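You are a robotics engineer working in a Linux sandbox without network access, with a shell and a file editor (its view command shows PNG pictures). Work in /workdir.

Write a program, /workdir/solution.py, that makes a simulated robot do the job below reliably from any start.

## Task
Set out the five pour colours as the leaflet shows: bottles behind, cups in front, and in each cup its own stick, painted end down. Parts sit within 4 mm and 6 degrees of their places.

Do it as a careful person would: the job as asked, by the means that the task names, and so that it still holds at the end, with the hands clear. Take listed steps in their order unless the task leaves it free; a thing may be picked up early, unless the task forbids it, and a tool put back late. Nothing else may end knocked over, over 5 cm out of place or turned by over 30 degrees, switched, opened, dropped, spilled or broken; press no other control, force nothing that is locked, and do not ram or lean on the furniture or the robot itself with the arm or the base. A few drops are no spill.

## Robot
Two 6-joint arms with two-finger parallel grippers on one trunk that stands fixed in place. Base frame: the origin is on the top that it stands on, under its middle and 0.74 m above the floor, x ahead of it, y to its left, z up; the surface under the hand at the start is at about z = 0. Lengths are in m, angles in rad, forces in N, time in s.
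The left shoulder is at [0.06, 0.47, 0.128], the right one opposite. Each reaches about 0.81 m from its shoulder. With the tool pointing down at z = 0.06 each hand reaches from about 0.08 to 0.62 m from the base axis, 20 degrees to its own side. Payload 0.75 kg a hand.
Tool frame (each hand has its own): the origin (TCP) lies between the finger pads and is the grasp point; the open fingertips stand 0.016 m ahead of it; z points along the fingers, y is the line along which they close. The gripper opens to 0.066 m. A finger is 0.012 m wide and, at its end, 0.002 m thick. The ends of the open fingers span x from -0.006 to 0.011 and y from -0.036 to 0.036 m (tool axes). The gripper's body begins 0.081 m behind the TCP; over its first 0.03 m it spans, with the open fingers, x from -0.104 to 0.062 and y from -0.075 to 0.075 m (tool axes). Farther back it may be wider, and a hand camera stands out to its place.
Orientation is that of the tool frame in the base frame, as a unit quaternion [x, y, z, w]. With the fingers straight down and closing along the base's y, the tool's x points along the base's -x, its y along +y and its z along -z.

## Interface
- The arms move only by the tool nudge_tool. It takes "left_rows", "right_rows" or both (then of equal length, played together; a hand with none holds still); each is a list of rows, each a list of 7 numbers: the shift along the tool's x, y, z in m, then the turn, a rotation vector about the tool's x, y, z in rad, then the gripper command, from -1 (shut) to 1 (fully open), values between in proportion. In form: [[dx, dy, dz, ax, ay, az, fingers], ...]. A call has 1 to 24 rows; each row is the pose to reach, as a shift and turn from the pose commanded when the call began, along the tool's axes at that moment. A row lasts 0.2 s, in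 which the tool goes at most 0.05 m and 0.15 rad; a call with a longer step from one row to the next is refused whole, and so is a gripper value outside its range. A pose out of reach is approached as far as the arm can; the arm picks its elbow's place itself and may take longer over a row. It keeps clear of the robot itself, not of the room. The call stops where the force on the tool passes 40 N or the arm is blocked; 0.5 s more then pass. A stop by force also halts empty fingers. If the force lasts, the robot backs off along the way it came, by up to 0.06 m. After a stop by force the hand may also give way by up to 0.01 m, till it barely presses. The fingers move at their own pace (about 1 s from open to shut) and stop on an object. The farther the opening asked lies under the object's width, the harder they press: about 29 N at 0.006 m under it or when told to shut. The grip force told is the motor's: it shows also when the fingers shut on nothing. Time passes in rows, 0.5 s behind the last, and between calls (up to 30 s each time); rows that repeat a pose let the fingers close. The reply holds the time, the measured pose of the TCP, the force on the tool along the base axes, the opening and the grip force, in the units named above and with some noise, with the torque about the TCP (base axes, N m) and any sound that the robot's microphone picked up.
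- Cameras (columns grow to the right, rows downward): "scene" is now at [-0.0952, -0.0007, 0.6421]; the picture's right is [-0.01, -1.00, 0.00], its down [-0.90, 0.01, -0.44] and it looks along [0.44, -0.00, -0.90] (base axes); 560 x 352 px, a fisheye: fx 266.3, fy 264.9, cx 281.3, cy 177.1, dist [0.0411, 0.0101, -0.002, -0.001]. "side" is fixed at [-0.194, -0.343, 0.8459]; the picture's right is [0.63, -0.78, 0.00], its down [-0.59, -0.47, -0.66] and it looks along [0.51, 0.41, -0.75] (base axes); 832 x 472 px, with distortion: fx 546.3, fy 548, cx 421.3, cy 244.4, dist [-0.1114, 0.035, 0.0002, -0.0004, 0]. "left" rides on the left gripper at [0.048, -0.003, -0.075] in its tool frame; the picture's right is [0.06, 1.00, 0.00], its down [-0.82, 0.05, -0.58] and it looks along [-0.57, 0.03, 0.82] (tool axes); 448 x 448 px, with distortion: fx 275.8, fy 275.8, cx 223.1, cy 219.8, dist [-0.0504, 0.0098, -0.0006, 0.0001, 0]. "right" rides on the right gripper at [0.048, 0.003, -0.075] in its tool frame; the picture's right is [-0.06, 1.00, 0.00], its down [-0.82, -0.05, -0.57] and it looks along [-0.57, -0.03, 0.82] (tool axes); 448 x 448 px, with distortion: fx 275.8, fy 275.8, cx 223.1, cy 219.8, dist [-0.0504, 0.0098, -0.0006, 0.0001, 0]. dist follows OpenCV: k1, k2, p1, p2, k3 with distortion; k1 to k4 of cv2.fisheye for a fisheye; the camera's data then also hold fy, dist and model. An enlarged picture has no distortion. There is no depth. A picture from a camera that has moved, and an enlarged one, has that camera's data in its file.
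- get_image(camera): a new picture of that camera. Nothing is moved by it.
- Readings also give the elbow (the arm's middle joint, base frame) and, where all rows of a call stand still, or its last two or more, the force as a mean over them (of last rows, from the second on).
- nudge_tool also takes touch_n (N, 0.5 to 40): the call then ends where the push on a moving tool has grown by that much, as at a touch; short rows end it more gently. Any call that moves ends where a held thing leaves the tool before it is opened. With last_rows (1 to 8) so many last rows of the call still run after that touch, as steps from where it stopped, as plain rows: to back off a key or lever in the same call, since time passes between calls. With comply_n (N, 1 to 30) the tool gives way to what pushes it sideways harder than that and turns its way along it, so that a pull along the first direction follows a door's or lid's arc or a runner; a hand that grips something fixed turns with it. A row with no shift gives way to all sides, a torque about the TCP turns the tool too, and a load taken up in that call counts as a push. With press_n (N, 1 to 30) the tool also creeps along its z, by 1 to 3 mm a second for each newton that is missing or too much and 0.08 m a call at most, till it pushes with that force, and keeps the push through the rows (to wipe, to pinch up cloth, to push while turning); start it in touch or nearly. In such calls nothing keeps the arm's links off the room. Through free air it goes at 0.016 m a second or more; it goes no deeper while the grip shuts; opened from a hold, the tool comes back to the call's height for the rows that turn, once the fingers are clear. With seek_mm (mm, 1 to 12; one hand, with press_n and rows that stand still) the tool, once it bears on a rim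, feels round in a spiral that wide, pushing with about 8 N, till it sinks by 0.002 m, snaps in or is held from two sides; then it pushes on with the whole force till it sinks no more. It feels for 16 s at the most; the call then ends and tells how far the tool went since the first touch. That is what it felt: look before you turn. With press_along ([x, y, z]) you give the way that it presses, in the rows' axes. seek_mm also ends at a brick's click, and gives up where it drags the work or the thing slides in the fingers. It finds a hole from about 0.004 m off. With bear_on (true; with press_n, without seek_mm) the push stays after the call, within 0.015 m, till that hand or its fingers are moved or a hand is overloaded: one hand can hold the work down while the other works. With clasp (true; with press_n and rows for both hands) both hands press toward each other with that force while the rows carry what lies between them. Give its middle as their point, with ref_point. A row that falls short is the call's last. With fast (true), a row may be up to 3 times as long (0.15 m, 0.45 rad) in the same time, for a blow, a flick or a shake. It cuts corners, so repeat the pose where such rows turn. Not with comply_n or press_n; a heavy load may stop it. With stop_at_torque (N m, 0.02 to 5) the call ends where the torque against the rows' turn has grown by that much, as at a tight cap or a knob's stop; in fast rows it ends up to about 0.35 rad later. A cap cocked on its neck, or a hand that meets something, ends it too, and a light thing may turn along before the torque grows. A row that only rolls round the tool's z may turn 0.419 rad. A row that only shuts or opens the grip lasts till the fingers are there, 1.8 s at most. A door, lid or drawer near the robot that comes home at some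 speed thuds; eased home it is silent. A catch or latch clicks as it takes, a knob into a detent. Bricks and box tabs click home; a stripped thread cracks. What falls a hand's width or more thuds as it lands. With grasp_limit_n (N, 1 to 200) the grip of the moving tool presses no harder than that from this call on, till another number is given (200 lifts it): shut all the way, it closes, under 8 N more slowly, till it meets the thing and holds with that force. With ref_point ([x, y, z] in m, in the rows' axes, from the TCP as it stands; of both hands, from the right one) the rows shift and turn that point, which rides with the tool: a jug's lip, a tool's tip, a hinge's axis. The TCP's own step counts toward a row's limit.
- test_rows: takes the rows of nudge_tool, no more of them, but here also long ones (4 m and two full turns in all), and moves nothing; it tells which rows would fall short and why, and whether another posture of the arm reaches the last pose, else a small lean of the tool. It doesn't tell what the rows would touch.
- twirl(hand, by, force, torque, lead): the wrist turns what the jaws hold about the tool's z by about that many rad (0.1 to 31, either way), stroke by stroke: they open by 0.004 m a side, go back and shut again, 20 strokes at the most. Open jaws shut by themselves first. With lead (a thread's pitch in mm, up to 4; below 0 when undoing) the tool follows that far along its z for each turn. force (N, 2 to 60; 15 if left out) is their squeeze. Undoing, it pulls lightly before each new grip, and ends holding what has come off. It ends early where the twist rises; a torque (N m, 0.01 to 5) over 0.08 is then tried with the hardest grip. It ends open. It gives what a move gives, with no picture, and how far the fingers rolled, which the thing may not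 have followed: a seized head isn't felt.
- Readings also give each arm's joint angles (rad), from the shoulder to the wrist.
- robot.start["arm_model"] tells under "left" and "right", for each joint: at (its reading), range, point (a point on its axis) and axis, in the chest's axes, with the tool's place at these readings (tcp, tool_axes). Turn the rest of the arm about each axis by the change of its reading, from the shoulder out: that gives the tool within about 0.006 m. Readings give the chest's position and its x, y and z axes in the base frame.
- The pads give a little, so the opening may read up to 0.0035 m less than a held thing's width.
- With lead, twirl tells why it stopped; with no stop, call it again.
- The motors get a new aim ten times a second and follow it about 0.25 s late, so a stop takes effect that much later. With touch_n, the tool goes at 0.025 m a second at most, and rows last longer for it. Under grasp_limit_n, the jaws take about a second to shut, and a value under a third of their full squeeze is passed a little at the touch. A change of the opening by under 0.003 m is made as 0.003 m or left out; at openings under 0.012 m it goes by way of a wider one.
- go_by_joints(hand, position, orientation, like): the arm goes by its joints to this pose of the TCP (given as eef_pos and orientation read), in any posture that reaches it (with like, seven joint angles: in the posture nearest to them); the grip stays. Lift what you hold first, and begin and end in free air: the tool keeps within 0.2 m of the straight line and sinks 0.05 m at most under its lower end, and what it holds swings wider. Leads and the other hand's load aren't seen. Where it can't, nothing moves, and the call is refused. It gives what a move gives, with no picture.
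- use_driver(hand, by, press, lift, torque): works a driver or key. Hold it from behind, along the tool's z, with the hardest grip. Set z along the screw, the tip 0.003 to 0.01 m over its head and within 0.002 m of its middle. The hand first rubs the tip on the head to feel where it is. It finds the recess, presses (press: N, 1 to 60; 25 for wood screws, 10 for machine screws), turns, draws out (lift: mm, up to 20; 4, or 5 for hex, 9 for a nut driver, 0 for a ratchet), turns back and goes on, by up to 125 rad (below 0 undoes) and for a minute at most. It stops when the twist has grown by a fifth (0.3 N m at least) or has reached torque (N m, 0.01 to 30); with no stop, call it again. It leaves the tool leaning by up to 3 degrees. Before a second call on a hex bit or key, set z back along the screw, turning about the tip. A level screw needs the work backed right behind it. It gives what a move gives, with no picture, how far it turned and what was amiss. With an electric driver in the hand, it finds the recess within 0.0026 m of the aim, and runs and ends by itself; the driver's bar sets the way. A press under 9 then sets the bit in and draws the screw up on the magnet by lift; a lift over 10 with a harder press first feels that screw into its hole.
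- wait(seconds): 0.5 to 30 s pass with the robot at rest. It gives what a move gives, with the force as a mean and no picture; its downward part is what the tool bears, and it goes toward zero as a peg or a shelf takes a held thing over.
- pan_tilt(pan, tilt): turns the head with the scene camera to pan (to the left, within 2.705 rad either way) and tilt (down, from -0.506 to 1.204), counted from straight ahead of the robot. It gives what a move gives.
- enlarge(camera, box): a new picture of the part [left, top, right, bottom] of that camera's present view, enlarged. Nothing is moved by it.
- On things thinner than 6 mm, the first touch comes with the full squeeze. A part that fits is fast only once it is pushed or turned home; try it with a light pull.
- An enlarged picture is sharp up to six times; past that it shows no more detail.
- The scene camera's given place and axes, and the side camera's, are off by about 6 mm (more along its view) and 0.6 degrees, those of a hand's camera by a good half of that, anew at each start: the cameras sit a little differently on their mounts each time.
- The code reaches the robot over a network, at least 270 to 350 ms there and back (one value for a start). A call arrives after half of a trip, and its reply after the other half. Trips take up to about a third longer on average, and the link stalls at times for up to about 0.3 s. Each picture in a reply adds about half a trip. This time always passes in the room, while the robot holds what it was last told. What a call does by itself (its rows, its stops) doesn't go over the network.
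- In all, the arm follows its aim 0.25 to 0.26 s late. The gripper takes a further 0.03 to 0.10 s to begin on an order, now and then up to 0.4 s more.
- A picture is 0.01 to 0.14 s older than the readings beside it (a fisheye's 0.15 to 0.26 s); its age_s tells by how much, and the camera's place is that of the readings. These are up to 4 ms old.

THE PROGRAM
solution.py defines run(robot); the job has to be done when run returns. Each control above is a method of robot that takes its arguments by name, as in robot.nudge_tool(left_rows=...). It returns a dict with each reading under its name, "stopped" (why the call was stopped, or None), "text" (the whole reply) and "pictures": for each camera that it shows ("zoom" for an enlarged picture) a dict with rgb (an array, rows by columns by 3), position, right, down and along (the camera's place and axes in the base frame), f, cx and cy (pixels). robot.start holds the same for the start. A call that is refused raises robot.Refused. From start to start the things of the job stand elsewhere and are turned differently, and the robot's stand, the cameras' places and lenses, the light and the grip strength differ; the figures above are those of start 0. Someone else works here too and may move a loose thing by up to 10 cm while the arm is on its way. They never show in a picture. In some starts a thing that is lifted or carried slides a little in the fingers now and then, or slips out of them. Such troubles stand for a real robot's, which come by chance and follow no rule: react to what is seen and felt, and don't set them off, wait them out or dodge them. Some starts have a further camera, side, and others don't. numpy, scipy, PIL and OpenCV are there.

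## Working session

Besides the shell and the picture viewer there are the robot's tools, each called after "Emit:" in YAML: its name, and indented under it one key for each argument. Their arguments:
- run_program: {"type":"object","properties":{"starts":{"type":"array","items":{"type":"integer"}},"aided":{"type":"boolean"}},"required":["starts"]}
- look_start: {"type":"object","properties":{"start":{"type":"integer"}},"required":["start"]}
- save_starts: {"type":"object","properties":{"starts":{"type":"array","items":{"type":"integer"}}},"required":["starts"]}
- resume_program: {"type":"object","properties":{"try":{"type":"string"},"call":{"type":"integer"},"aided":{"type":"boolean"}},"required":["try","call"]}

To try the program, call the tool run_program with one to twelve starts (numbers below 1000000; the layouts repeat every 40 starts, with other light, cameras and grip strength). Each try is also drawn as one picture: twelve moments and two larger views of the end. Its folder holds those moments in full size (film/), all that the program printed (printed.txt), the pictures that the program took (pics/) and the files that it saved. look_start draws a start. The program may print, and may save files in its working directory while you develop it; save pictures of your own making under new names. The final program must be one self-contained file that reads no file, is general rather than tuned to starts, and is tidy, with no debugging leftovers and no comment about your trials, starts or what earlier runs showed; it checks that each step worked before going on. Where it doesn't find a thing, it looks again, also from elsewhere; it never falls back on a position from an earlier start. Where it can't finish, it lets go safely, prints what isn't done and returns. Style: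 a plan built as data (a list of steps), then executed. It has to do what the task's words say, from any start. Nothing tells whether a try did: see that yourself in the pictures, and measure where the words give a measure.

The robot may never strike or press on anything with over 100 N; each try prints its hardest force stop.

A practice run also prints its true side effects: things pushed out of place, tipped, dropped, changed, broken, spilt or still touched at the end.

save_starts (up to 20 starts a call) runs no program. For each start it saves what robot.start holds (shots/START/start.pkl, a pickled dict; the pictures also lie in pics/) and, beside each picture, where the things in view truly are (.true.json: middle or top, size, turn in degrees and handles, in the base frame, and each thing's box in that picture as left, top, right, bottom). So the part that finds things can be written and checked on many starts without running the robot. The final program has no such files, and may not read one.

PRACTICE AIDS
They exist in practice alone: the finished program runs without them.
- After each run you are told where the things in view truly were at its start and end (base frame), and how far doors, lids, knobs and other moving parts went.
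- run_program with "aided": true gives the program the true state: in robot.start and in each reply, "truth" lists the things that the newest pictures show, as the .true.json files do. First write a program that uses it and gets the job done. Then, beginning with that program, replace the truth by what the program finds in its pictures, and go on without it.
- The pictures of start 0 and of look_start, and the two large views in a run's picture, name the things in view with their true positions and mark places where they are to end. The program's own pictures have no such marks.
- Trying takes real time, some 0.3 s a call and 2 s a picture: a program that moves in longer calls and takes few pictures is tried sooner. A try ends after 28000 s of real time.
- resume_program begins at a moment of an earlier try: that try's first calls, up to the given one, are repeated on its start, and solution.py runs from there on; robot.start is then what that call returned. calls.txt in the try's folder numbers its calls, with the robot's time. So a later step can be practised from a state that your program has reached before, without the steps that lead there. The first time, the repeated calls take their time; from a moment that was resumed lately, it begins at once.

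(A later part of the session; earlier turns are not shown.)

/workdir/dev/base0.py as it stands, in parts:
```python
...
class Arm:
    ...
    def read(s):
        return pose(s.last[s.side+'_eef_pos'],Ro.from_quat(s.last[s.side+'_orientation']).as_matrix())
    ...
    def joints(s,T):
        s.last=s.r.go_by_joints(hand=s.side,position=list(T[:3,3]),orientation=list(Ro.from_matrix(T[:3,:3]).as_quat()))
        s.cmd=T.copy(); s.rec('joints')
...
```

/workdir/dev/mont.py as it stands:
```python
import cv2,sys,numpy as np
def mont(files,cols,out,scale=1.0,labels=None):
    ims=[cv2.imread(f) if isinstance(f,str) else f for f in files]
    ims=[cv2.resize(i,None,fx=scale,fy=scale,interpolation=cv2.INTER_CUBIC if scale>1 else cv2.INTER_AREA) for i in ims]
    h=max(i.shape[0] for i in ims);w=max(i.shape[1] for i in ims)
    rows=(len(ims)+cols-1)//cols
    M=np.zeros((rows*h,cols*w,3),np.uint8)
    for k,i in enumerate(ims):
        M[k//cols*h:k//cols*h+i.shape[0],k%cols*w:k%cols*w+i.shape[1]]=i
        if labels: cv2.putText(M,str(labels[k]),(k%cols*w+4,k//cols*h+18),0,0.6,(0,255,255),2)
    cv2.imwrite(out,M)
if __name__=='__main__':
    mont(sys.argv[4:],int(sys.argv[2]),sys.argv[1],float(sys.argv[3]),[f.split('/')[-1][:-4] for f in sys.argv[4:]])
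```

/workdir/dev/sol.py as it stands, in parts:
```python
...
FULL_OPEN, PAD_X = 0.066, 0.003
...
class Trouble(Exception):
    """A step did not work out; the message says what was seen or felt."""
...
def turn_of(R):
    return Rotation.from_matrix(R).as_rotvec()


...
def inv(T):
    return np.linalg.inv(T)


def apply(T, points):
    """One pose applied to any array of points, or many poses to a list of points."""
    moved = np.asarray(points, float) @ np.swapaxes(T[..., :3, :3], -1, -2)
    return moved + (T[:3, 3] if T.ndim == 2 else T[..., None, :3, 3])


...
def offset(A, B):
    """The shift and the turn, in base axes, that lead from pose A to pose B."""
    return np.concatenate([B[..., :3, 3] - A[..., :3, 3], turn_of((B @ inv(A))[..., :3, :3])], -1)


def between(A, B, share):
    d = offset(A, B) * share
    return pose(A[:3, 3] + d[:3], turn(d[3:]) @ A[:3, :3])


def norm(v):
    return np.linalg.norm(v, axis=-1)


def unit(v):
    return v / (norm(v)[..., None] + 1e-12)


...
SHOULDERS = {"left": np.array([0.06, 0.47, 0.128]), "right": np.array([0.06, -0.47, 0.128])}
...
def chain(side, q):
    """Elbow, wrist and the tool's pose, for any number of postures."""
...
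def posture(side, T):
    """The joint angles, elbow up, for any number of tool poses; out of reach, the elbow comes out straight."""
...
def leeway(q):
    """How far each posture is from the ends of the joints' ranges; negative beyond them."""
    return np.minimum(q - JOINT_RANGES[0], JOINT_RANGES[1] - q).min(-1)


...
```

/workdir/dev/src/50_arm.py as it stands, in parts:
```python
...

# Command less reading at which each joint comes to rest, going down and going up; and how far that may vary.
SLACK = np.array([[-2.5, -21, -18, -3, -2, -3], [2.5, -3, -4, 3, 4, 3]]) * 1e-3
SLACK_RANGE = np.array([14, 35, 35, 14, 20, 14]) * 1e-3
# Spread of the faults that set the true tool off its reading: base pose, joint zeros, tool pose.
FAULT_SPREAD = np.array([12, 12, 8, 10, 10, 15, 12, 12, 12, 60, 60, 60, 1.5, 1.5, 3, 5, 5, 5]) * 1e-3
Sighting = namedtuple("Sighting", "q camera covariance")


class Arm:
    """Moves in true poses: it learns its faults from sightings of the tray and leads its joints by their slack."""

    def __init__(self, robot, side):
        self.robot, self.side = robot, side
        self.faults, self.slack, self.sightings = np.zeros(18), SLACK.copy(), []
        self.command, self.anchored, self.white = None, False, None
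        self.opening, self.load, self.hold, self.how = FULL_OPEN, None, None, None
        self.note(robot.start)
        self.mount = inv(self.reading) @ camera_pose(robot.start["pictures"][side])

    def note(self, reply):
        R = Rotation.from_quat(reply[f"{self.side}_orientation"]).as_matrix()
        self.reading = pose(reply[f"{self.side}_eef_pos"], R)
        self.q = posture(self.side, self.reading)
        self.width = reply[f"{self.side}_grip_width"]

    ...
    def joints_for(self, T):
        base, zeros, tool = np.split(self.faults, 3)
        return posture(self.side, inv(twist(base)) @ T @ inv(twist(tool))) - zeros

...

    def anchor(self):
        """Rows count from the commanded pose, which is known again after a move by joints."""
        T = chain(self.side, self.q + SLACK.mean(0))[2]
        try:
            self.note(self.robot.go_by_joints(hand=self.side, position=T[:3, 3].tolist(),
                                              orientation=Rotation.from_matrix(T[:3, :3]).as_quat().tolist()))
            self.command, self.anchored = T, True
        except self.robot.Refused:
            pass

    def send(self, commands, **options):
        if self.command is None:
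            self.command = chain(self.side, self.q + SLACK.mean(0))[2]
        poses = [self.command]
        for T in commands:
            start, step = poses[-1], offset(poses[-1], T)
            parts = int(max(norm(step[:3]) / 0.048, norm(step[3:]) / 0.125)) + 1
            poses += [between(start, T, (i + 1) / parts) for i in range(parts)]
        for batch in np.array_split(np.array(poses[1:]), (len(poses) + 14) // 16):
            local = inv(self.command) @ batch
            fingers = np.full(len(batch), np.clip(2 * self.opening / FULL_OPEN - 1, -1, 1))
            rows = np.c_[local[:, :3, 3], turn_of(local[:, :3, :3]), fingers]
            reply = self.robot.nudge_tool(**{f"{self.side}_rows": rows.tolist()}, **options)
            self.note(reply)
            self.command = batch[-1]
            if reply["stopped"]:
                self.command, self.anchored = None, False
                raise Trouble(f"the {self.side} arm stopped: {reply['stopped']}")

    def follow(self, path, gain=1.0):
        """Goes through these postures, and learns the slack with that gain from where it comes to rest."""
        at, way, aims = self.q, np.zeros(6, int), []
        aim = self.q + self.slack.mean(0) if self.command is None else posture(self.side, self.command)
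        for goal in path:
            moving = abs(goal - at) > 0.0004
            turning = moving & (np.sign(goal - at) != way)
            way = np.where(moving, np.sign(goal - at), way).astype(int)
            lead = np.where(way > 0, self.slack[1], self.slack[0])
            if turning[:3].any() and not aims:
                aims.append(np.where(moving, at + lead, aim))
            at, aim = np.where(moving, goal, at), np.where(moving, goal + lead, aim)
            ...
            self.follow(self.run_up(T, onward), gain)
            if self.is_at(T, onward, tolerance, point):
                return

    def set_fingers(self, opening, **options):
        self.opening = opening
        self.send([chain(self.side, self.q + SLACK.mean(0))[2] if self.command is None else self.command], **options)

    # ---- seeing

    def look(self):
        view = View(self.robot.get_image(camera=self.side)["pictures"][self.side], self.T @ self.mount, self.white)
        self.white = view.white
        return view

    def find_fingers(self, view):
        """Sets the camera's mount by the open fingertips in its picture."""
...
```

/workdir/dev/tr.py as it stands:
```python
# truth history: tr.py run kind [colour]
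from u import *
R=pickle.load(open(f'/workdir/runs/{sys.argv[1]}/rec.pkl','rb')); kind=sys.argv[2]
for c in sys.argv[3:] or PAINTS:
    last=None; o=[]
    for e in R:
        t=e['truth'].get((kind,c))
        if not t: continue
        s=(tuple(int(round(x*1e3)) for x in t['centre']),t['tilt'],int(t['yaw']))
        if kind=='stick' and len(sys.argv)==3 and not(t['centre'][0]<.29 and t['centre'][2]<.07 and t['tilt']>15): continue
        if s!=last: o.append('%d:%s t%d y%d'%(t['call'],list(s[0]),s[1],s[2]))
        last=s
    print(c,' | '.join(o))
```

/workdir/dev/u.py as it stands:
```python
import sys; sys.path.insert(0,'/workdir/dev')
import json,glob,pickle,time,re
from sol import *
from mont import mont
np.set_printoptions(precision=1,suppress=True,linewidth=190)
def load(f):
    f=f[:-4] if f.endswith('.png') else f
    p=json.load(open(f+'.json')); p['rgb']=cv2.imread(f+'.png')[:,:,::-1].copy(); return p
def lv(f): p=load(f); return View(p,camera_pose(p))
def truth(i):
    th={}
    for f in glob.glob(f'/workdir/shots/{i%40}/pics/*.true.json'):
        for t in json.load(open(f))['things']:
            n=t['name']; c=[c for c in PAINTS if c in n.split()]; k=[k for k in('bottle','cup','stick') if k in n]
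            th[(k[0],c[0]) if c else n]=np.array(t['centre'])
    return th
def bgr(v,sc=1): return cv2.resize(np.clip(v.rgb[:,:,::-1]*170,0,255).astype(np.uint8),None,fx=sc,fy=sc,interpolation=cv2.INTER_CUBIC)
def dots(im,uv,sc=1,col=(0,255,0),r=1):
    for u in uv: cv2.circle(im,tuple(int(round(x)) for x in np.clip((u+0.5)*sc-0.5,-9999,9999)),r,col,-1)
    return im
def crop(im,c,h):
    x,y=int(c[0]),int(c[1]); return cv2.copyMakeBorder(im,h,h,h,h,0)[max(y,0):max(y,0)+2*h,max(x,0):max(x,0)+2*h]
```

```bash
cd /workdir; sed -n 228,330p runs/015_start5/log.txt | cut -c1-220; ls runs/015_start5 runs/015_start5/film; python3 dev/tr.py runs/015_start5 bottle copper | cut -c1-200 | head -40
```

```text
201/452s TROUBLE the gold bottle does not go down
207/461s       glide r [ 0.7 -0.5 -3.1 -5.3  1.8 -5.2] F [-0.9 -1.  -4.1] w 30.9
207/461s   RECOVERED ['None', 'the gold bottle']
207/461s  PLACE right the gold bottle [328.9   2.5  12. ]
208/462s    travel right [332.2   3.8 140.1] miss [ -2.3   0.4 -12.8 -20.2  16.4   9.4]
209/462s    fit bottle_gold 82 0.53 moved [  0.6   0.8   0.5  19.1 -12.1   0.2] err [-0.8 -0.1  0.8] tilt 1.7/2
209/462s    fit bottle_gold 82 0.53 moved [ 0.6  0.9  0.5 13.6 -8.8  0.1] err [-0.8 -0.1  0.8] tilt 1.7/2
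209/462s    hold True [-0.2 -0.3 -0.   3.7 -2.6 -0.1]
209/462s    fit tray_outline 180 0.78 moved [ 0.2  0.9 -0.   1.   0.7  2.7] 
209/462s    learn right True [-0.1 -0.4 -0.   0.1  0.  -0.7] [-10, 11, -1, -2, -2, -6, 0, 3, -2, 17, -53, -8, 1, 0, -2, -6, -12, 0]
210/466s       settle r [-0.8 -0.   1.3  2.9 -0.1  1.1] F [-1.3 -3.5 -0.5] w 30.9
211/466s    fit bottle_gold 68 0.44 moved [ 0.  -0.8  0.8  1.5 -6.4  0.2] err [-1.1 -1.8  0.6] tilt 1.6/0
211/466s    fit bottle_gold 71 0.46 moved [-0.  -0.9  0.8 -2.4 -4.5  0.1] err [-1.  -1.7  0.5] tilt 1.5/0
211/466s    hold True [ 2.2 -0.3  0.   4.1 25.6 -0.2]
211/466s    fit tray_outline 145 0.77 moved [ 1.   0.5  0.1  3.   3.8 -5. ] 
211/466s    learn right True [-0.1  0.1 -0.  -0.  -0.8  0.9] [-10, 11, -1, -3, -2, -6, 0, 1, -1, 17, -54, -8, 1, 0, -2, -5, -12, 0]
212/470s       enter r [ 1.1  1.9  5.5 11.8 -5.7  0.1] F [4.6 5.8 1.1] w 30.9
213/471s       glide r [ 0.9  1.2 -0.1  2.7 -1.4 -3.6] F [1.8 2.4 3.7] w 30.9
214/473s    fingers right 48.0 0.2 [0.2 0.6 0.5]
215/477s       glide r [-0.6 -0.4  6.8 10.1 -5.8  1.3] F [ 0.9  1.3 -3.2] w 48.0
216/477s    fit bottle_gold 71 0.64 moved [ 0.2 -0.7  0.2  0.4 -2.7  0. ] err [-1.4 -0.8  0.2] tilt 0.2/0
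216/477s STEP Step(kind='bottle', colour='copper', column=0) real 366
220/488s    travel right [ 243.6 -516.   284.5] miss [ 6.4 -1.  -4.5  3.  19.8 -0.7]
220/488s  PICK left the copper bottle tilt 30 cost 0.8 [ 182.7 -185.1    0. ] err [-1.2 -0.1  0. ] tilt 0.0/0
224/502s    travel left [ 177.4 -154.8  123.4] miss [  0.   -0.8   4.4 -10.    2.6   4.9]
226/506s       settle l [-0.8 -0.1  4.  -5.3  0.  -1.8] F [-1.8 11.2 -2.5] w 56.1
228/506s    fit bottle_copper 120 0.83 moved [ -0.2  -0.2   0.6 -11.9  -5.    0. ] err [-0.7  1.3  0.6] tilt 0.7/0
229/511s       enter l [ 0.4 -0.9 -2.  -3.7 -2.  -2.8] F [-2.  16.  -1.7] w 56.1
230/513s    fingers left 30.9 14.5 [-0.9  1.4  3. ]
231/516s REPLY nudge_tool STOPPED stopped in row 6 (left hand): the held thing left the tool; the commanded pose is now the measured one ["left joints allow a turn about the tool's z of: [2.967, -2.967]", 'stopped in row
231/516s TROUBLE the left arm stopped: stopped in row 6 (left hand): the held thing left the tool; the commanded pose is now the measured one
236/522s TROUBLE the left arm is at the end of its reach
236/522s   RECOVERED ['the copper bottle', 'None']
236/522s  PLACE left the copper bottle [327.9 322.5  12. ]
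241/540s    travel left [326.7 322.7 131.6] miss [ 1.8 -1.7 -0.3  1.1  8.  -2.9]
242/540s    fit bottle_copper 31 0.24 moved [-0.8  0.4  1.2  6.5 -5.1 -0.2] err [  7.  -14.6  27.5] tilt 2.5/26
242/540s    fit bottle_copper 33 0.28 moved [  0.5  -0.2   0.4 -14.   -1.9   0.6] err [  9.9 -18.   24.5] tilt 5.9/26
242/540s    hold False [ 0.  0.  0. -0.  0.  0.]
242/540s    fit tray_outline 211 0.67 moved [  0.2  -0.9   0.6 -10.3  -1.1   1.9] 
242/540s    learn left True [ 0.2 -0.5  0.6  0.6  0.8 -1.3] [9, 13, 0, 2, -4, 3, 5, 7, -4, -17, 64, 34, 1, 0, 0, 3, 0, 0]
244/545s       settle l [ 0.4 -0.2 -0.7 -2.8 -0.6 -6.3] F [ 0.2 -0.2  2.2] w 24.3
245/545s    fit bottle_copper 23 0.21 moved [-0.2  0.1  0.8 14.5 -0.7 -0.1] err [  8.5 -17.2  25.6] tilt 2.7/30
245/545s    fit bottle_copper 30 0.29 moved [-0.4  0.3  0.8  0.9 -0.6 -0.4] err [ 10.3 -21.6  27.6] tilt 12.0/30
245/545s    hold False [ 0.  0.  0. -0.  0.  0.]
245/545s    fit tray_outline 215 0.66 moved [ 0.5 -0.3  0.4 -1.6 -3.9  0.2] 
245/545s    learn left True [-0.1  0.2 -0.3  0.8 -0.6  0.3] [9, 13, 0, 2, -3, 3, 5, 6, -3, -16, 63, 34, 1, 0, -1, 3, 0, 0]
246/550s       enter l [ 0.1  0.5  0.4  2.2 -3.9  2. ] F [-0.8  0.7  2.9] w 24.0
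247/552s       glide l [-0.4  0.1 -1.6  5.  -0.4  1. ] F [1.3 0.9 5.8] w 24.0
248/553s    fingers left 48.0 0.1 [1.5 0.8 2.2]
249/556s       glide l [-0.5  2.2  0.2  6.5 -0.8 -2.4] F [ 1.2 -2.2 -4. ] w 48.0
250/556s    fit bottle_copper 21 0.13 moved [-3.1  5.1  2.8 -6.9 23.8 -0. ] err [ -66.  -118.8   50.8] tilt 1.4/90
252/562s    travel left [249.3 517.8 280.2] miss [ 0.7 -0.8 -0.2 -2.6  2.1 -5.3]
259/567s   LOCATE lost []
260/567s TROUBLE no hand can get at the copper bottle
265/576s   RECOVERED ['None', 'None']
266/576s TROUBLE no hand can get at the copper bottle
271/584s   RECOVERED ['None', 'None']
272/584s TROUBLE no hand can get at the copper bottle
277/592s   RECOVERED ['None', 'None']
278/592s TROUBLE no hand can get at the copper bottle
283/600s   RECOVERED ['None', 'None']
284/600s TROUBLE no hand can get at the copper bottle
289/608s   RECOVERED ['None', 'None']
289/608s STEP Step(kind='cup', colour='gold', column=4) real 444
290/608s  PICK left the gold cup tilt -0 cost 0.3 [304.  569.1   0. ] err [ 1.4  0.7 -0. ] tilt 0.0/0
291/612s    travel left [307.8 568.3 107.9] miss [-0.9  1.8  0.1  5.5  1.4 -1.4]
292/615s       settle l [ 0.1 -1.1 -0.2 -0.7  2.3 -0.1] F [0.6 1.5 3.4] w 66.0
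294/615s    fit cup_gold 88 0.63 moved [-1.   0.1  1.3  4.3  7.3 -0. ] err [-1.4  0.7  1.3] tilt 0.5/0
295/619s       enter l [ 0.6 -0.4 -0.2  2.  -1.3  0.1] F [0.7 0.1 3.2] w 66.0
296/621s    fingers left 49.5 4.1 [-0.3  0.1  3.8]
297/624s       glide l [-1.9 -0.5  0.1 -0.2 -3.9  7.2] F [ 0.5  1.3 -4.1] w 49.5
298/624s    fit cup_gold 82 0.72 moved [-0.1 -0.2  0.1 -5.1 -0.   0.1] err [-0.8  0.9  0.3] tilt 0.6/0
298/624s    fit cup_gold 82 0.72 moved [ 0.5 -0.1 -0.3 -2.2 -9.7  0. ] err [-0.8  0.8  0.2] tilt 0.6/0
298/624s    hold True [ 0.1 -0.2  0.9  4.8  1.7  0. ]
298/624s  PLACE left the gold cup [256.9   2.3  12. ]
302/643s    travel left [255.6   1.5 106.1] miss [ 2.5  0.   3.7 -9.3 -2.4  0.6]
303/643s    fit cup_gold 71 0.62 moved [-0.9  0.1  0.7 -4.3  7.3  0.1] err [-1.3  0.2  0.5] tilt 0.7/0
303/643s    fit cup_gold 71 0.62 moved [-0.9  0.1  0.7 -4.3  7.3  0.1] err [-1.3  0.2  0.5] tilt 0.7/0
303/643s    hold True [ 0.4 -0.1 -0.2  2.6  4.2  0. ]
303/643s    fit tray_outline 78 0.60 moved [-0.6  0.3  1.4  0.5 18.3  0.3] 
303/643s    learn left True [ 1.  -0.3 -0.4 -0.6 -1.7 -0.2] [9, 12, -1, 1, -6, 4, 6, 8, -1, -16, 62, 37, 0, 0, -2, 4, 0, 0]
306/650s       settle l [ 0.2  0.2  2.1 -3.7 -2.8  2.2] F [ 2.8 -6.2  1.8] w 49.5
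307/650s    fit cup_gold 73 0.64 moved [  0.3  -0.5   0.2 -11.3  -5.2  -0.1] err [-0.8 -0.   0.1] tilt 0.3/0
307/650s    fit cup_gold 73 0.64 moved [  0.3  -0.5   0.2 -11.3  -5.2  -0.1] err [-0.8 -0.   0.1] tilt 0.3/0
307/650s    hold True [ 0.1  0.  -0.2 -0.2 -0.1  0. ]
307/650s    fit tray_outline 76 0.64 moved [-0.3  0.7  1.6 12.4 22.2  1.5] 
307/650s    learn left True [-0.5  0.1 -0.1 -0.2 -1.9 -0.5] [9, 12, 0, 0, -7, 4, 6, 8, -1, -16, 61, 36, 0, 0, -1, 4, -1, 0]
308/654s       enter l [ 0.5  0.  -2.8  3.5  4.  -4.1] F [ 0.3 -3.4  2.9] w 49.5
309/656s       glide l [-0.7  0.1 -5.5  9.9  4.5 -2.2] F [-0.4 -0.8  2. ] w 49.5
310/657s    fingers left 65.4 0.0 [ 0.3 -0.8  2.3]
311/660s       glide l [  0.1  -0.6   8.9 -14.2  -9.4   2.1] F [ 0.9 -2.2 -3.5] w 65.4
312/660s    fit cup_gold 75 0.74 moved [-0.5  0.1  0.2  0.5  9.7  0. ] err [-0.6  0.1  0.2] tilt 0.6/0
312/660s STEP Step(kind='cup', colour='berry', column=3) real 489
313/660s  PICK left the berry cup tilt 10 cost 0.5 [252.1 462.2   0. ] err [ 1.1  2.9 -0. ] tilt 0.0/0
316/674s    travel left [246.3 462.4 111.3] miss [ 0.2  0.7 -3.6  3.2 21.5 -3.4]
318/678s       settle l [ 0.3 -1.3 -0.7 -1.8  5.8  1.4] F [0.3 0.9 3.3] w 65.4
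320/678s    fit cup_berry 93 0.64 moved [-0.1  0.4  0.6  5.7  1.3 -0. ] err [-0.9  1.1  0.6] tilt 0.3/0
321/683s       enter l [ 0.9  0.2  0.5  4.1 -1.3 -5.3] F [0.4 0.2 4.9] w 65.4
322/685s    fingers left 50.1 5.4 [2.2 0.1 4.5]
323/687s       glide l [-0.2 -0.6 -0.9  1.3  0.2 14.1] F [ 1.3 -1.7 -4.8] w 50.1
324/687s    fit cup_berry 73 0.60 moved [-0.3 -0.2  0.2 -4.9  2.1  0. ] err [-1.9  0.2  0.2] tilt 0.2/0
324/687s    fit cup_berry 73 0.60 moved [-0.3 -0.2  0.2 -4.9  2.1  0. ] err [-1.9  0.2  0.2] tilt 0.2/0
324/687s    hold True [ 0.2 -0.3  0.3  5.1  1.1 -0.9]
runs/015_start5:
calls.txt
film
film.png
fits
log.txt
pics
printed.txt
rec.pkl
solution.py
states

runs/015_start5/film:
00_0s.png
01_108s.png
02_344s.png
03_568s.png
04_648s.png
05_820s.png
06_960s.png
07_1027s.png
08_1174s.png
09_1315s.png
10_1470s.png
11_1538s.pngTraceback (most recent call last):
  File "/workdir/dev/tr.py", line 3, in <module>
    R=pickle.load(open(f'/workdir/runs/{sys.argv[1]}/rec.pkl','rb')); kind=sys.argv[2]
                  ~~~~^^^^^^^^^^^^^^^^^^^^^^^^^^^^^^^^^^^^^^^^^^^^^
FileNotFoundError: [Errno 2] No such file or directory: '/workdir/runs/runs/015_start5/rec.pkl'
```

```bash
cd /workdir; cat dev/tr.py; python3 dev/tr.py 015_start5 bottle copper | cut -c1-200 | head -40; ls runs/015_start5/fits | grep copper | head -20; sed -n 228,236p runs/015_start5/calls.txt | cut -c1-300; grep -n "copper bottle" runs/015_start5/log.txt | tail -12 | cut -c1-200
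```

```text
# truth history: tr.py run kind [colour]
from u import *
R=pickle.load(open(f'/workdir/runs/{sys.argv[1]}/rec.pkl','rb')); kind=sys.argv[2]
for c in sys.argv[3:] or PAINTS:
    last=None; o=[]
    for e in R:
        t=e['truth'].get((kind,c))
        if not t: continue
        s=(tuple(int(round(x*1e3)) for x in t['centre']),t['tilt'],int(t['yaw']))
        if kind=='stick' and len(sys.argv)==3 and not(t['centre'][0]<.29 and t['centre'][2]<.07 and t['tilt']>15): continue
        if s!=last: o.append('%d:%s t%d y%d'%(t['call'],list(s[0]),s[1],s[2]))
        last=s
    print(c,' | '.join(o))
copper 8:[186, -197, 52] t0 y-33 | 242:[322, 326, 83] t26 y-12 | 245:[322, 328, 74] t30 y-9 | 250:[394, 438, 16] t90 y42 | 682:[394, 437, 60] t90 y42 | 686:[331, 310, 111] t0 y-102 | 690:[332, 310, 10
228_bottle_copper.jpg
242_bottle_copper.jpg
245_bottle_copper.jpg
250_bottle_copper.jpg
387_cup_copper.jpg
408_cup_copper.jpg
412_cup_copper.jpg
415_cup_copper.jpg
417_cup_copper.jpg
422_cup_copper.jpg
561_stick_copper.jpg
573_stick_copper.jpg
578_stick_copper.jpg
582_stick_copper.jpg
591_stick_copper.jpg
667_stick_copper.jpg
678_bottle_copper.jpg
682_bottle_copper.jpg
686_bottle_copper.jpg
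690_bottle_copper.jpg
228 507.3 s get_image
229 511.4 s nudge_tool
230 513.4 s nudge_tool
231 516.0 s nudge_tool
232 517.3 s wait
233 518.6 s wait
234 519.9 s wait
235 521.2 s wait
236 522.5 s wait
251:220/488s  PICK left the copper bottle tilt 30 cost 0.8 [ 182.7 -185.1    0. ] err [-1.2 -0.1  0. ] tilt 0.0/0
260:236/522s   RECOVERED ['the copper bottle', 'None']
261:236/522s  PLACE left the copper bottle [327.9 322.5  12. ]
281:260/567s TROUBLE no hand can get at the copper bottle
283:266/576s TROUBLE no hand can get at the copper bottle
285:272/584s TROUBLE no hand can get at the copper bottle
287:278/592s TROUBLE no hand can get at the copper bottle
289:284/600s TROUBLE no hand can get at the copper bottle
447:426/886s   REVIEW [('the copper bottle', 'err [ 0.6  0.8 -0.5] tilt 90.0/90')]
448:426/886s TROUBLE the copper bottle is not where it was
830:672/1398s  PICK left the copper bottle tilt 45 cost 4.2 [355.8 490.2  15.5] err [ 0.6  0.8 -0.5] tilt 90.0/90
840:682/1429s  PLACE left the copper bottle [327.9 322.5  12. ]
```

```bash
cd /workdir; python3 dev/mont.py /tmp/m.png 2 0.5 runs/015_start5/fits/228_bottle_copper.jpg runs/015_start5/fits/242_bottle_copper.jpg runs/015_start5/fits/245_bottle_copper.jpg runs/015_start5/fits/250_bottle_copper.jpg; sed -n 828,862p runs/015_start5/log.txt | cut -c1-200;  python3 dev/tr.py 015_start5 bottle copper
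```

```text
671/1398s STEP Step(kind='bottle', colour='gold', column=4) real 1036
671/1398s STEP Step(kind='bottle', colour='copper', column=0) real 1036
672/1398s  PICK left the copper bottle tilt 45 cost 4.2 [355.8 490.2  15.5] err [ 0.6  0.8 -0.5] tilt 90.0/90
674/1414s    travel left [431.8 404.1  66.2] miss [ 0.5  1.  -0.5  6.1  1.4 -0.8]
676/1419s       settle l [ 0.1 -0.6  2.7 -1.1 -7.1 -2.4] F [ 7.3 -3.1 -1.2] w 55.8
678/1419s    fit bottle_copper 116 0.72 moved [ 0.3  0.   0.1  3.9  3.6 -7.3] err [-1.4  0.6 -0.7] tilt 90.3/90
679/1424s       enter l [ 1.6 -0.6  1.7 -3.5 -6.3 -3.7] F [ 8.  -4.6 -3.7] w 55.8
680/1426s    fingers left 31.2 14.2 [ 5.9 -2.5  0. ]
681/1429s       glide l [-0.4  1.   1.8  3.6 -6.1  1. ] F [-0.1  0.4 -5.2] w 31.2
682/1429s    fit bottle_copper 72 0.55 moved [-0.   0.2 -0.3 -8.4 -7.5 -2.6] err [-1.   0.4 -0.7] tilt 90.3/90
682/1429s    fit bottle_copper 72 0.55 moved [-0.1  0.3 -0.3 -5.2 -4.5 -2.8] err [-1.   0.4 -0.7] tilt 90.3/90
682/1429s    hold True [ 0.4  0.1 -0.6 -1.9 -1.2  1.9]
682/1429s  PLACE left the copper bottle [327.9 322.5  12. ]
685/1439s    travel left [329.  323.3 126.1] miss [ 0.6  0.2 -1.9  0.6  1.2 -0.5]
686/1439s    fit bottle_copper 67 0.57 moved [-0.2 -0.1 -0.2 -1.2  6.2  0. ] err [-0.3 -0.3 -0.4] tilt 0.4/0
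686/1439s    fit bottle_copper 68 0.57 moved [-0.   0.1 -0.   1.9  1.9  0. ] err [-0.4 -0.4 -0.4] tilt 0.3/0
686/1439s    hold True [ 0.5 -0.2  1.3  3.4 -6.  -3.4]
686/1439s    fit tray_outline 56 0.55 moved [ 1.6  1.5 -0.5  6.2 -2.3  0.5] 
686/1439s    learn left False [ 0.  0.  0. -0.  0. -0.] [10, 13, 0, -2, -8, 2, 5, 10, -2, -17, 63, 33, 1, 0, -2, 2, 2, 0]
689/1447s       settle l [-0.   0.2  0.7 -2.2 -4.6  5.4] F [2.  0.2 2. ] w 30.9
690/1447s    fit bottle_copper 66 0.56 moved [-0.7 -0.3 -0.1 -4.8 17.1  0.1] err [-0.9 -0.5 -0.8] tilt 0.7/0
690/1447s    fit bottle_copper 66 0.56 moved [-0.7 -0.3 -0.1 -4.8 17.1  0.1] err [-0.9 -0.5 -0.8] tilt 0.7/0
690/1447s    hold True [-0.5 -0.   0.6  1.5 -7.3 -1.6]
690/1447s    fit tray_outline 71 0.60 moved [-0.1 -0.8  1.1 -7.9  6.5  7.3] 
690/1447s    learn left True [-0.4 -0.5  0.2  2.9  2.1 -0.9] [9, 13, 0, 0, -7, 2, 5, 9, -1, -17, 62, 32, 1, 0, -1, 4, 1, 0]
691/1451s       enter l [-0.2  0.  -0.4  2.6  2.2  0.6] F [0.7 0.4 2.1] w 30.9
692/1453s       glide l [-0.1  0.2 -0.4  1.   3.3 -0.5] F [ 1.2 -0.4  2.6] w 30.9
693/1454s    fingers left 48.0 0.1 [-3.5  0.4  1.4]
694/1457s       glide l [ 0.   1.1 -1.5  6.9 -1.1  6.4] F [-7.8  0.  -0.2] w 48.0
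695/1457s    fit bottle_copper 52 0.68 moved [ -2.4  -1.7  -1.9   4.  -15.2  -0. ] err [-1.7 -0.9 -1.9] tilt 0.9/0
695/1457s STEP Step(kind='cup', colour='gold', column=4) real 1080
695/1457s STEP Step(kind='cup', colour='berry', column=3) real 1080
695/1457s STEP Step(kind='cup', colour='violet', column=2) real 1080
695/1457s STEP Step(kind='cup', colour='teal', column=1) real 1080
695/1457s STEP Step(kind='cup', colour='copper', column=0) real 1080
copper 8:[186, -197, 52] t0 y-33 | 242:[322, 326, 83] t26 y-12 | 245:[322, 328, 74] t30 y-9 | 250:[394, 438, 16] t90 y42 | 682:[394, 437, 60] t90 y42 | 686:[331, 310, 111] t0 y-102 | 690:[332, 310, 100] t0 y-102 | 695:[333, 310, 64] t0 y-102
```

View /tmp/m.png

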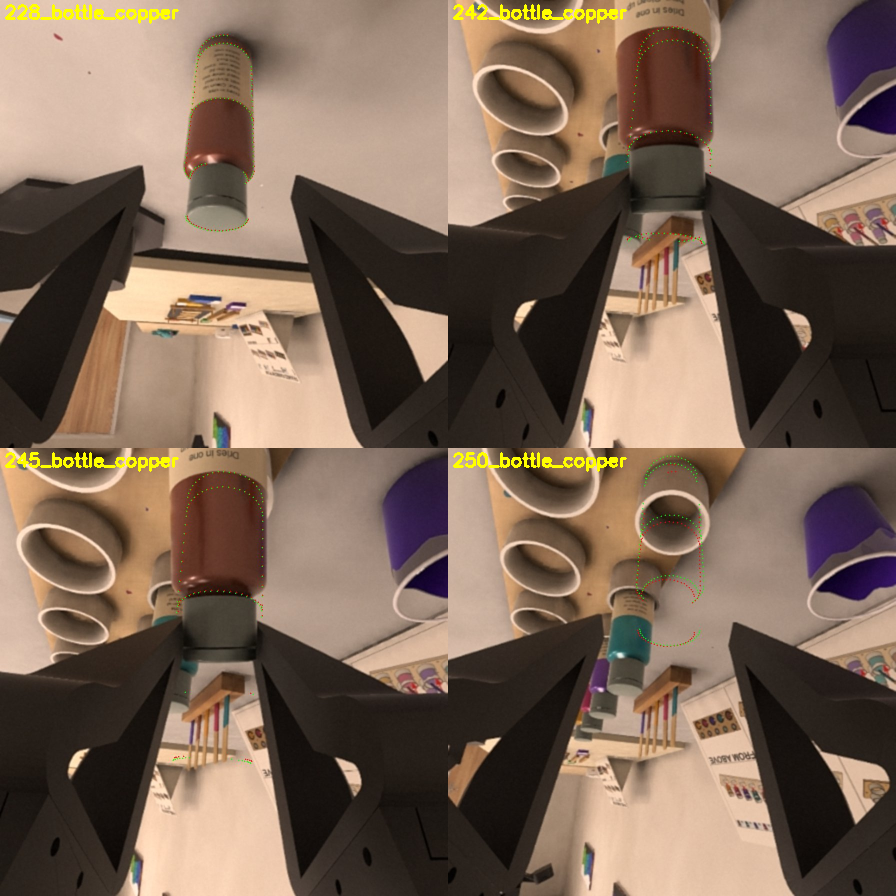

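```bash
cd /workdir/dev; cp -r src /tmp/src_015; python3 - <<'E'
import re
p='src/50_arm.py'; s=open(p).read()
a=s.index('# Command less reading'); b=s.index('# Spread of the faults')
s=s[:a]+s[b:]
s=s.replace('''Sighting = namedtuple("Sighting", "q camera covariance")

''','''Sighting = namedtuple("Sighting", "q camera covariance")


def slack(side, q):
    """Command less reading at which each joint comes to rest in that posture, going down and going up."""
    elbow, wrist, T = chain(side, q)
    lever = norm((elbow / 4 + wrist / 2 + T[:3, 3] / 4 - SHOULDERS[side])[:2])
    return np.array([[-2.3, 1.5 - 85 * lever, -16, -3, -3, -2.8], [2.4, 3.1 - 20 * lever, -3, 2, 1.5, 2.8]]) * 1e-3

''')
s=s.replace("self.faults, self.slack, self.sightings = np.zeros(18), SLACK.copy(), []","self.faults, self.sightings = np.zeros(18), []")
a=s.index('    def anchor(self):'); b=s.index('    # ---- seeing')
s=s[:a]+'''    def anchor(self):
        """Rows count from the commanded pose, which is known again after a move by joints."""
        T = chain(self.side, self.q + slack(self.side, self.q).mean(0))[2]
        try:
            self.note(self.robot.go_by_joints(hand=self.side, position=T[:3, 3].tolist(),
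                                              orientation=Rotation.from_matrix(T[:3, :3]).as_quat().tolist()))
            self.command, self.anchored = T, True
        except self.robot.Refused:
            pass

    def send(self, commands, **options):
        poses = [self.command]
        for T in commands:
            start, step = poses[-1], offset(poses[-1], T)
            parts = int(max(norm(step[:3]) / 0.048, norm(step[3:]) / 0.125)) + 1
            poses += [between(start, T, (i + 1) / parts) for i in range(parts)]
        for batch in np.array_split(np.array(poses[1:]), (len(poses) + 14) // 16):
            local = inv(self.command) @ batch
            fingers = np.full(len(batch), np.clip(2 * self.opening / FULL_OPEN - 1, -1, 1))
            rows = np.c_[local[:, :3, 3], turn_of(local[:, :3, :3]), fingers]
            reply = self.robot.nudge_tool(**{f"{self.side}_rows": rows.tolist()}, **options)
            self.note(reply)
            self.command = batch[-1]
            if reply["stopped"]:
                self.command, self.anchored = self.reading, False
                raise Trouble(f"the {self.side} arm stopped: {reply['stopped']}")

    def follow(self, path):
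        """Goes through these postures, with each joint's command ahead of it by its slack."""
        at, aim, aims = self.q, posture(self.side, self.command), []
        for goal in path:
            down, up = slack(self.side, goal)
            moving, lead = abs(goal - at) > 0.0004, np.where(goal > at, up, down)
            if not aims:
                aims.append(np.where(moving, at + lead, aim))
            at, aim = np.where(moving, goal, at), np.where(moving, goal + lead, aim)
            aims.append(aim)
        self.send(chain(self.side, np.array(aims + [aim]))[2])

    def glide(self, *poses):
        """Goes from one pose to the next in straight lines."""
        way = []
        for start, end in zip([self.T, *poses], poses):
            gap = offset(start, end)
            n = int(max(norm(gap[:3]) / 0.007, norm(gap[3:]) / 0.06)) + 1
            way += [between(start, end, (i + 1) / n) for i in range(n)]
        path = self.joints_for(np.array(way))
        if leeway(path).min() < min(-0.12, leeway(self.q) - 0.01):
            raise Trouble(f"the {self.side} arm is at the end of its reach")
        self.follow(path)

    def miss(self, T, point=np.zeros(3)):
        """How far that point of the tool is from where T would have it."""
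        return apply(T, point) - apply(self.T, point)

    def settle(self, T, onward, tolerance, point=np.zeros(3)):
        """Takes up what is left of the miss; along the direction onward, twice the tolerance will do."""
        goal = aim = self.joints_for(T)
        for _ in range(3):
            miss = self.miss(T, point)
            if norm(np.cross(miss, unit(onward))) < tolerance and norm(miss) < 2 * tolerance:
                return
            aim = aim + (goal - self.q) / 3
            self.follow([aim])

    def set_fingers(self, opening, **options):
        self.opening = opening
        self.send([self.command], **options)

'''+s[b:]
s=s.replace('''        self.command, self.anchored, self.white = None, False, None
        self.opening, self.load, self.hold, self.how = FULL_OPEN, None, None, None
        self.note(robot.start)
''','''        self.opening, self.load, self.hold, self.how = FULL_OPEN, None, None, None
        self.note(robot.start)
        self.command, self.anchored, self.white = self.reading, False, None
''')
open(p,'w').write(s)
E
cat u.py hs.py; grep -h INCUP ../runs/015_*/log.txt | wc -l
```

```text
import sys; sys.path.insert(0,'/workdir/dev')
import json,glob,pickle,time,re
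from sol import *
from mont import mont
np.set_printoptions(precision=1,suppress=True,linewidth=190)
def load(f):
    f=f[:-4] if f.endswith('.png') else f
    p=json.load(open(f+'.json')); p['rgb']=cv2.imread(f+'.png')[:,:,::-1].copy(); return p
def lv(f): p=load(f); return View(p,camera_pose(p))
def truth(i):
    th={}
    for f in glob.glob(f'/workdir/shots/{i%40}/pics/*.true.json'):
        for t in json.load(open(f))['things']:
            n=t['name']; c=[c for c in PAINTS if c in n.split()]; k=[k for k in('bottle','cup','stick') if k in n]
            th[(k[0],c[0]) if c else n]=np.array(t['centre'])
    return th
def bgr(v,sc=1): return cv2.resize(np.clip(v.rgb[:,:,::-1]*170,0,255).astype(np.uint8),None,fx=sc,fy=sc,interpolation=cv2.INTER_CUBIC)
def dots(im,uv,sc=1,col=(0,255,0),r=1):
    for u in uv: cv2.circle(im,tuple(int(round(x)) for x in np.clip((u+0.5)*sc-0.5,-9999,9999)),r,col,-1)
    return im
def crop(im,c,h):
    x,y=int(c[0]),int(c[1]); return cv2.copyMakeBorder(im,h,h,h,h,0)[max(y,0):max(y,0)+2*h,max(x,0):max(x,0)+2*h]
# offline test of stick fits in head zooms: hs.py runs...
from shape import *
rng=np.random.default_rng(0)
from off import FakeRobot
job=Job.__new__(Job); arms=[Arm(FakeRobot(0),s) for s in ('left','right')]; job.arms=arms
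_f=sol.fit_outline; F=[]
def f(*a,**k):
    r=_f(*a,**k); F.append(r); return r
sol.fit_outline=f
ims=[]
for e in records(sys.argv[1:]):
    if e['kind']!='zoom': continue
    hold=[i for i,a in enumerate(e['arms']) if a['load'] and a['load'][0]=='stick']
    if not hold: continue
    v=View(e['picture'],e['T'],e['white'])
    for a,d in zip(arms,e['arms']):
        a.q=d['q']; a.width=d['width']; a.load=Thing(*d['load']) if d['load'] else None; a.hold=d['hold']
        E=d['T']@inv(chain(a.side,a.q)[2]); a.faults=np.r_[np.zeros(12),offset(np.eye(4),inv(chain(a.side,a.q)[2])@d['T'])]
    a=arms[hold[0]]; h0=a.hold; t=e['truth'][e['arms'][hold[0]]['load']]; out=[]
    for k in range(4):
        d=np.zeros(6) if k==0 else rng.uniform(-1,1,6)*[.003,0,.006,0,.12,0]
        a.hold=twist(d)@h0; F.clear(); ok=job.check_hold(a,v); b=max(F,key=lambda f:f.share)
        out.append('%s %d %.2f %s'%(int(ok),b.matched,b.share,(apply(a.T@a.hold,Z*.057)-apply(e['C'],t['centre']))*1e3+[1.2,0,0]))
        if k==0: ims.append(crop(dots(bgr(v,1.5),project_outline(v,a.load.outline,b.T,[])[1],1.5),v.px(apply(b.T,Z*.06))*1.5,150))
    print(e['dir'][-10:],e['picture']['call'],a.load.colour[:3],' | '.join(out))
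mont(ims[:30],6,'/tmp/m.png')
107
```

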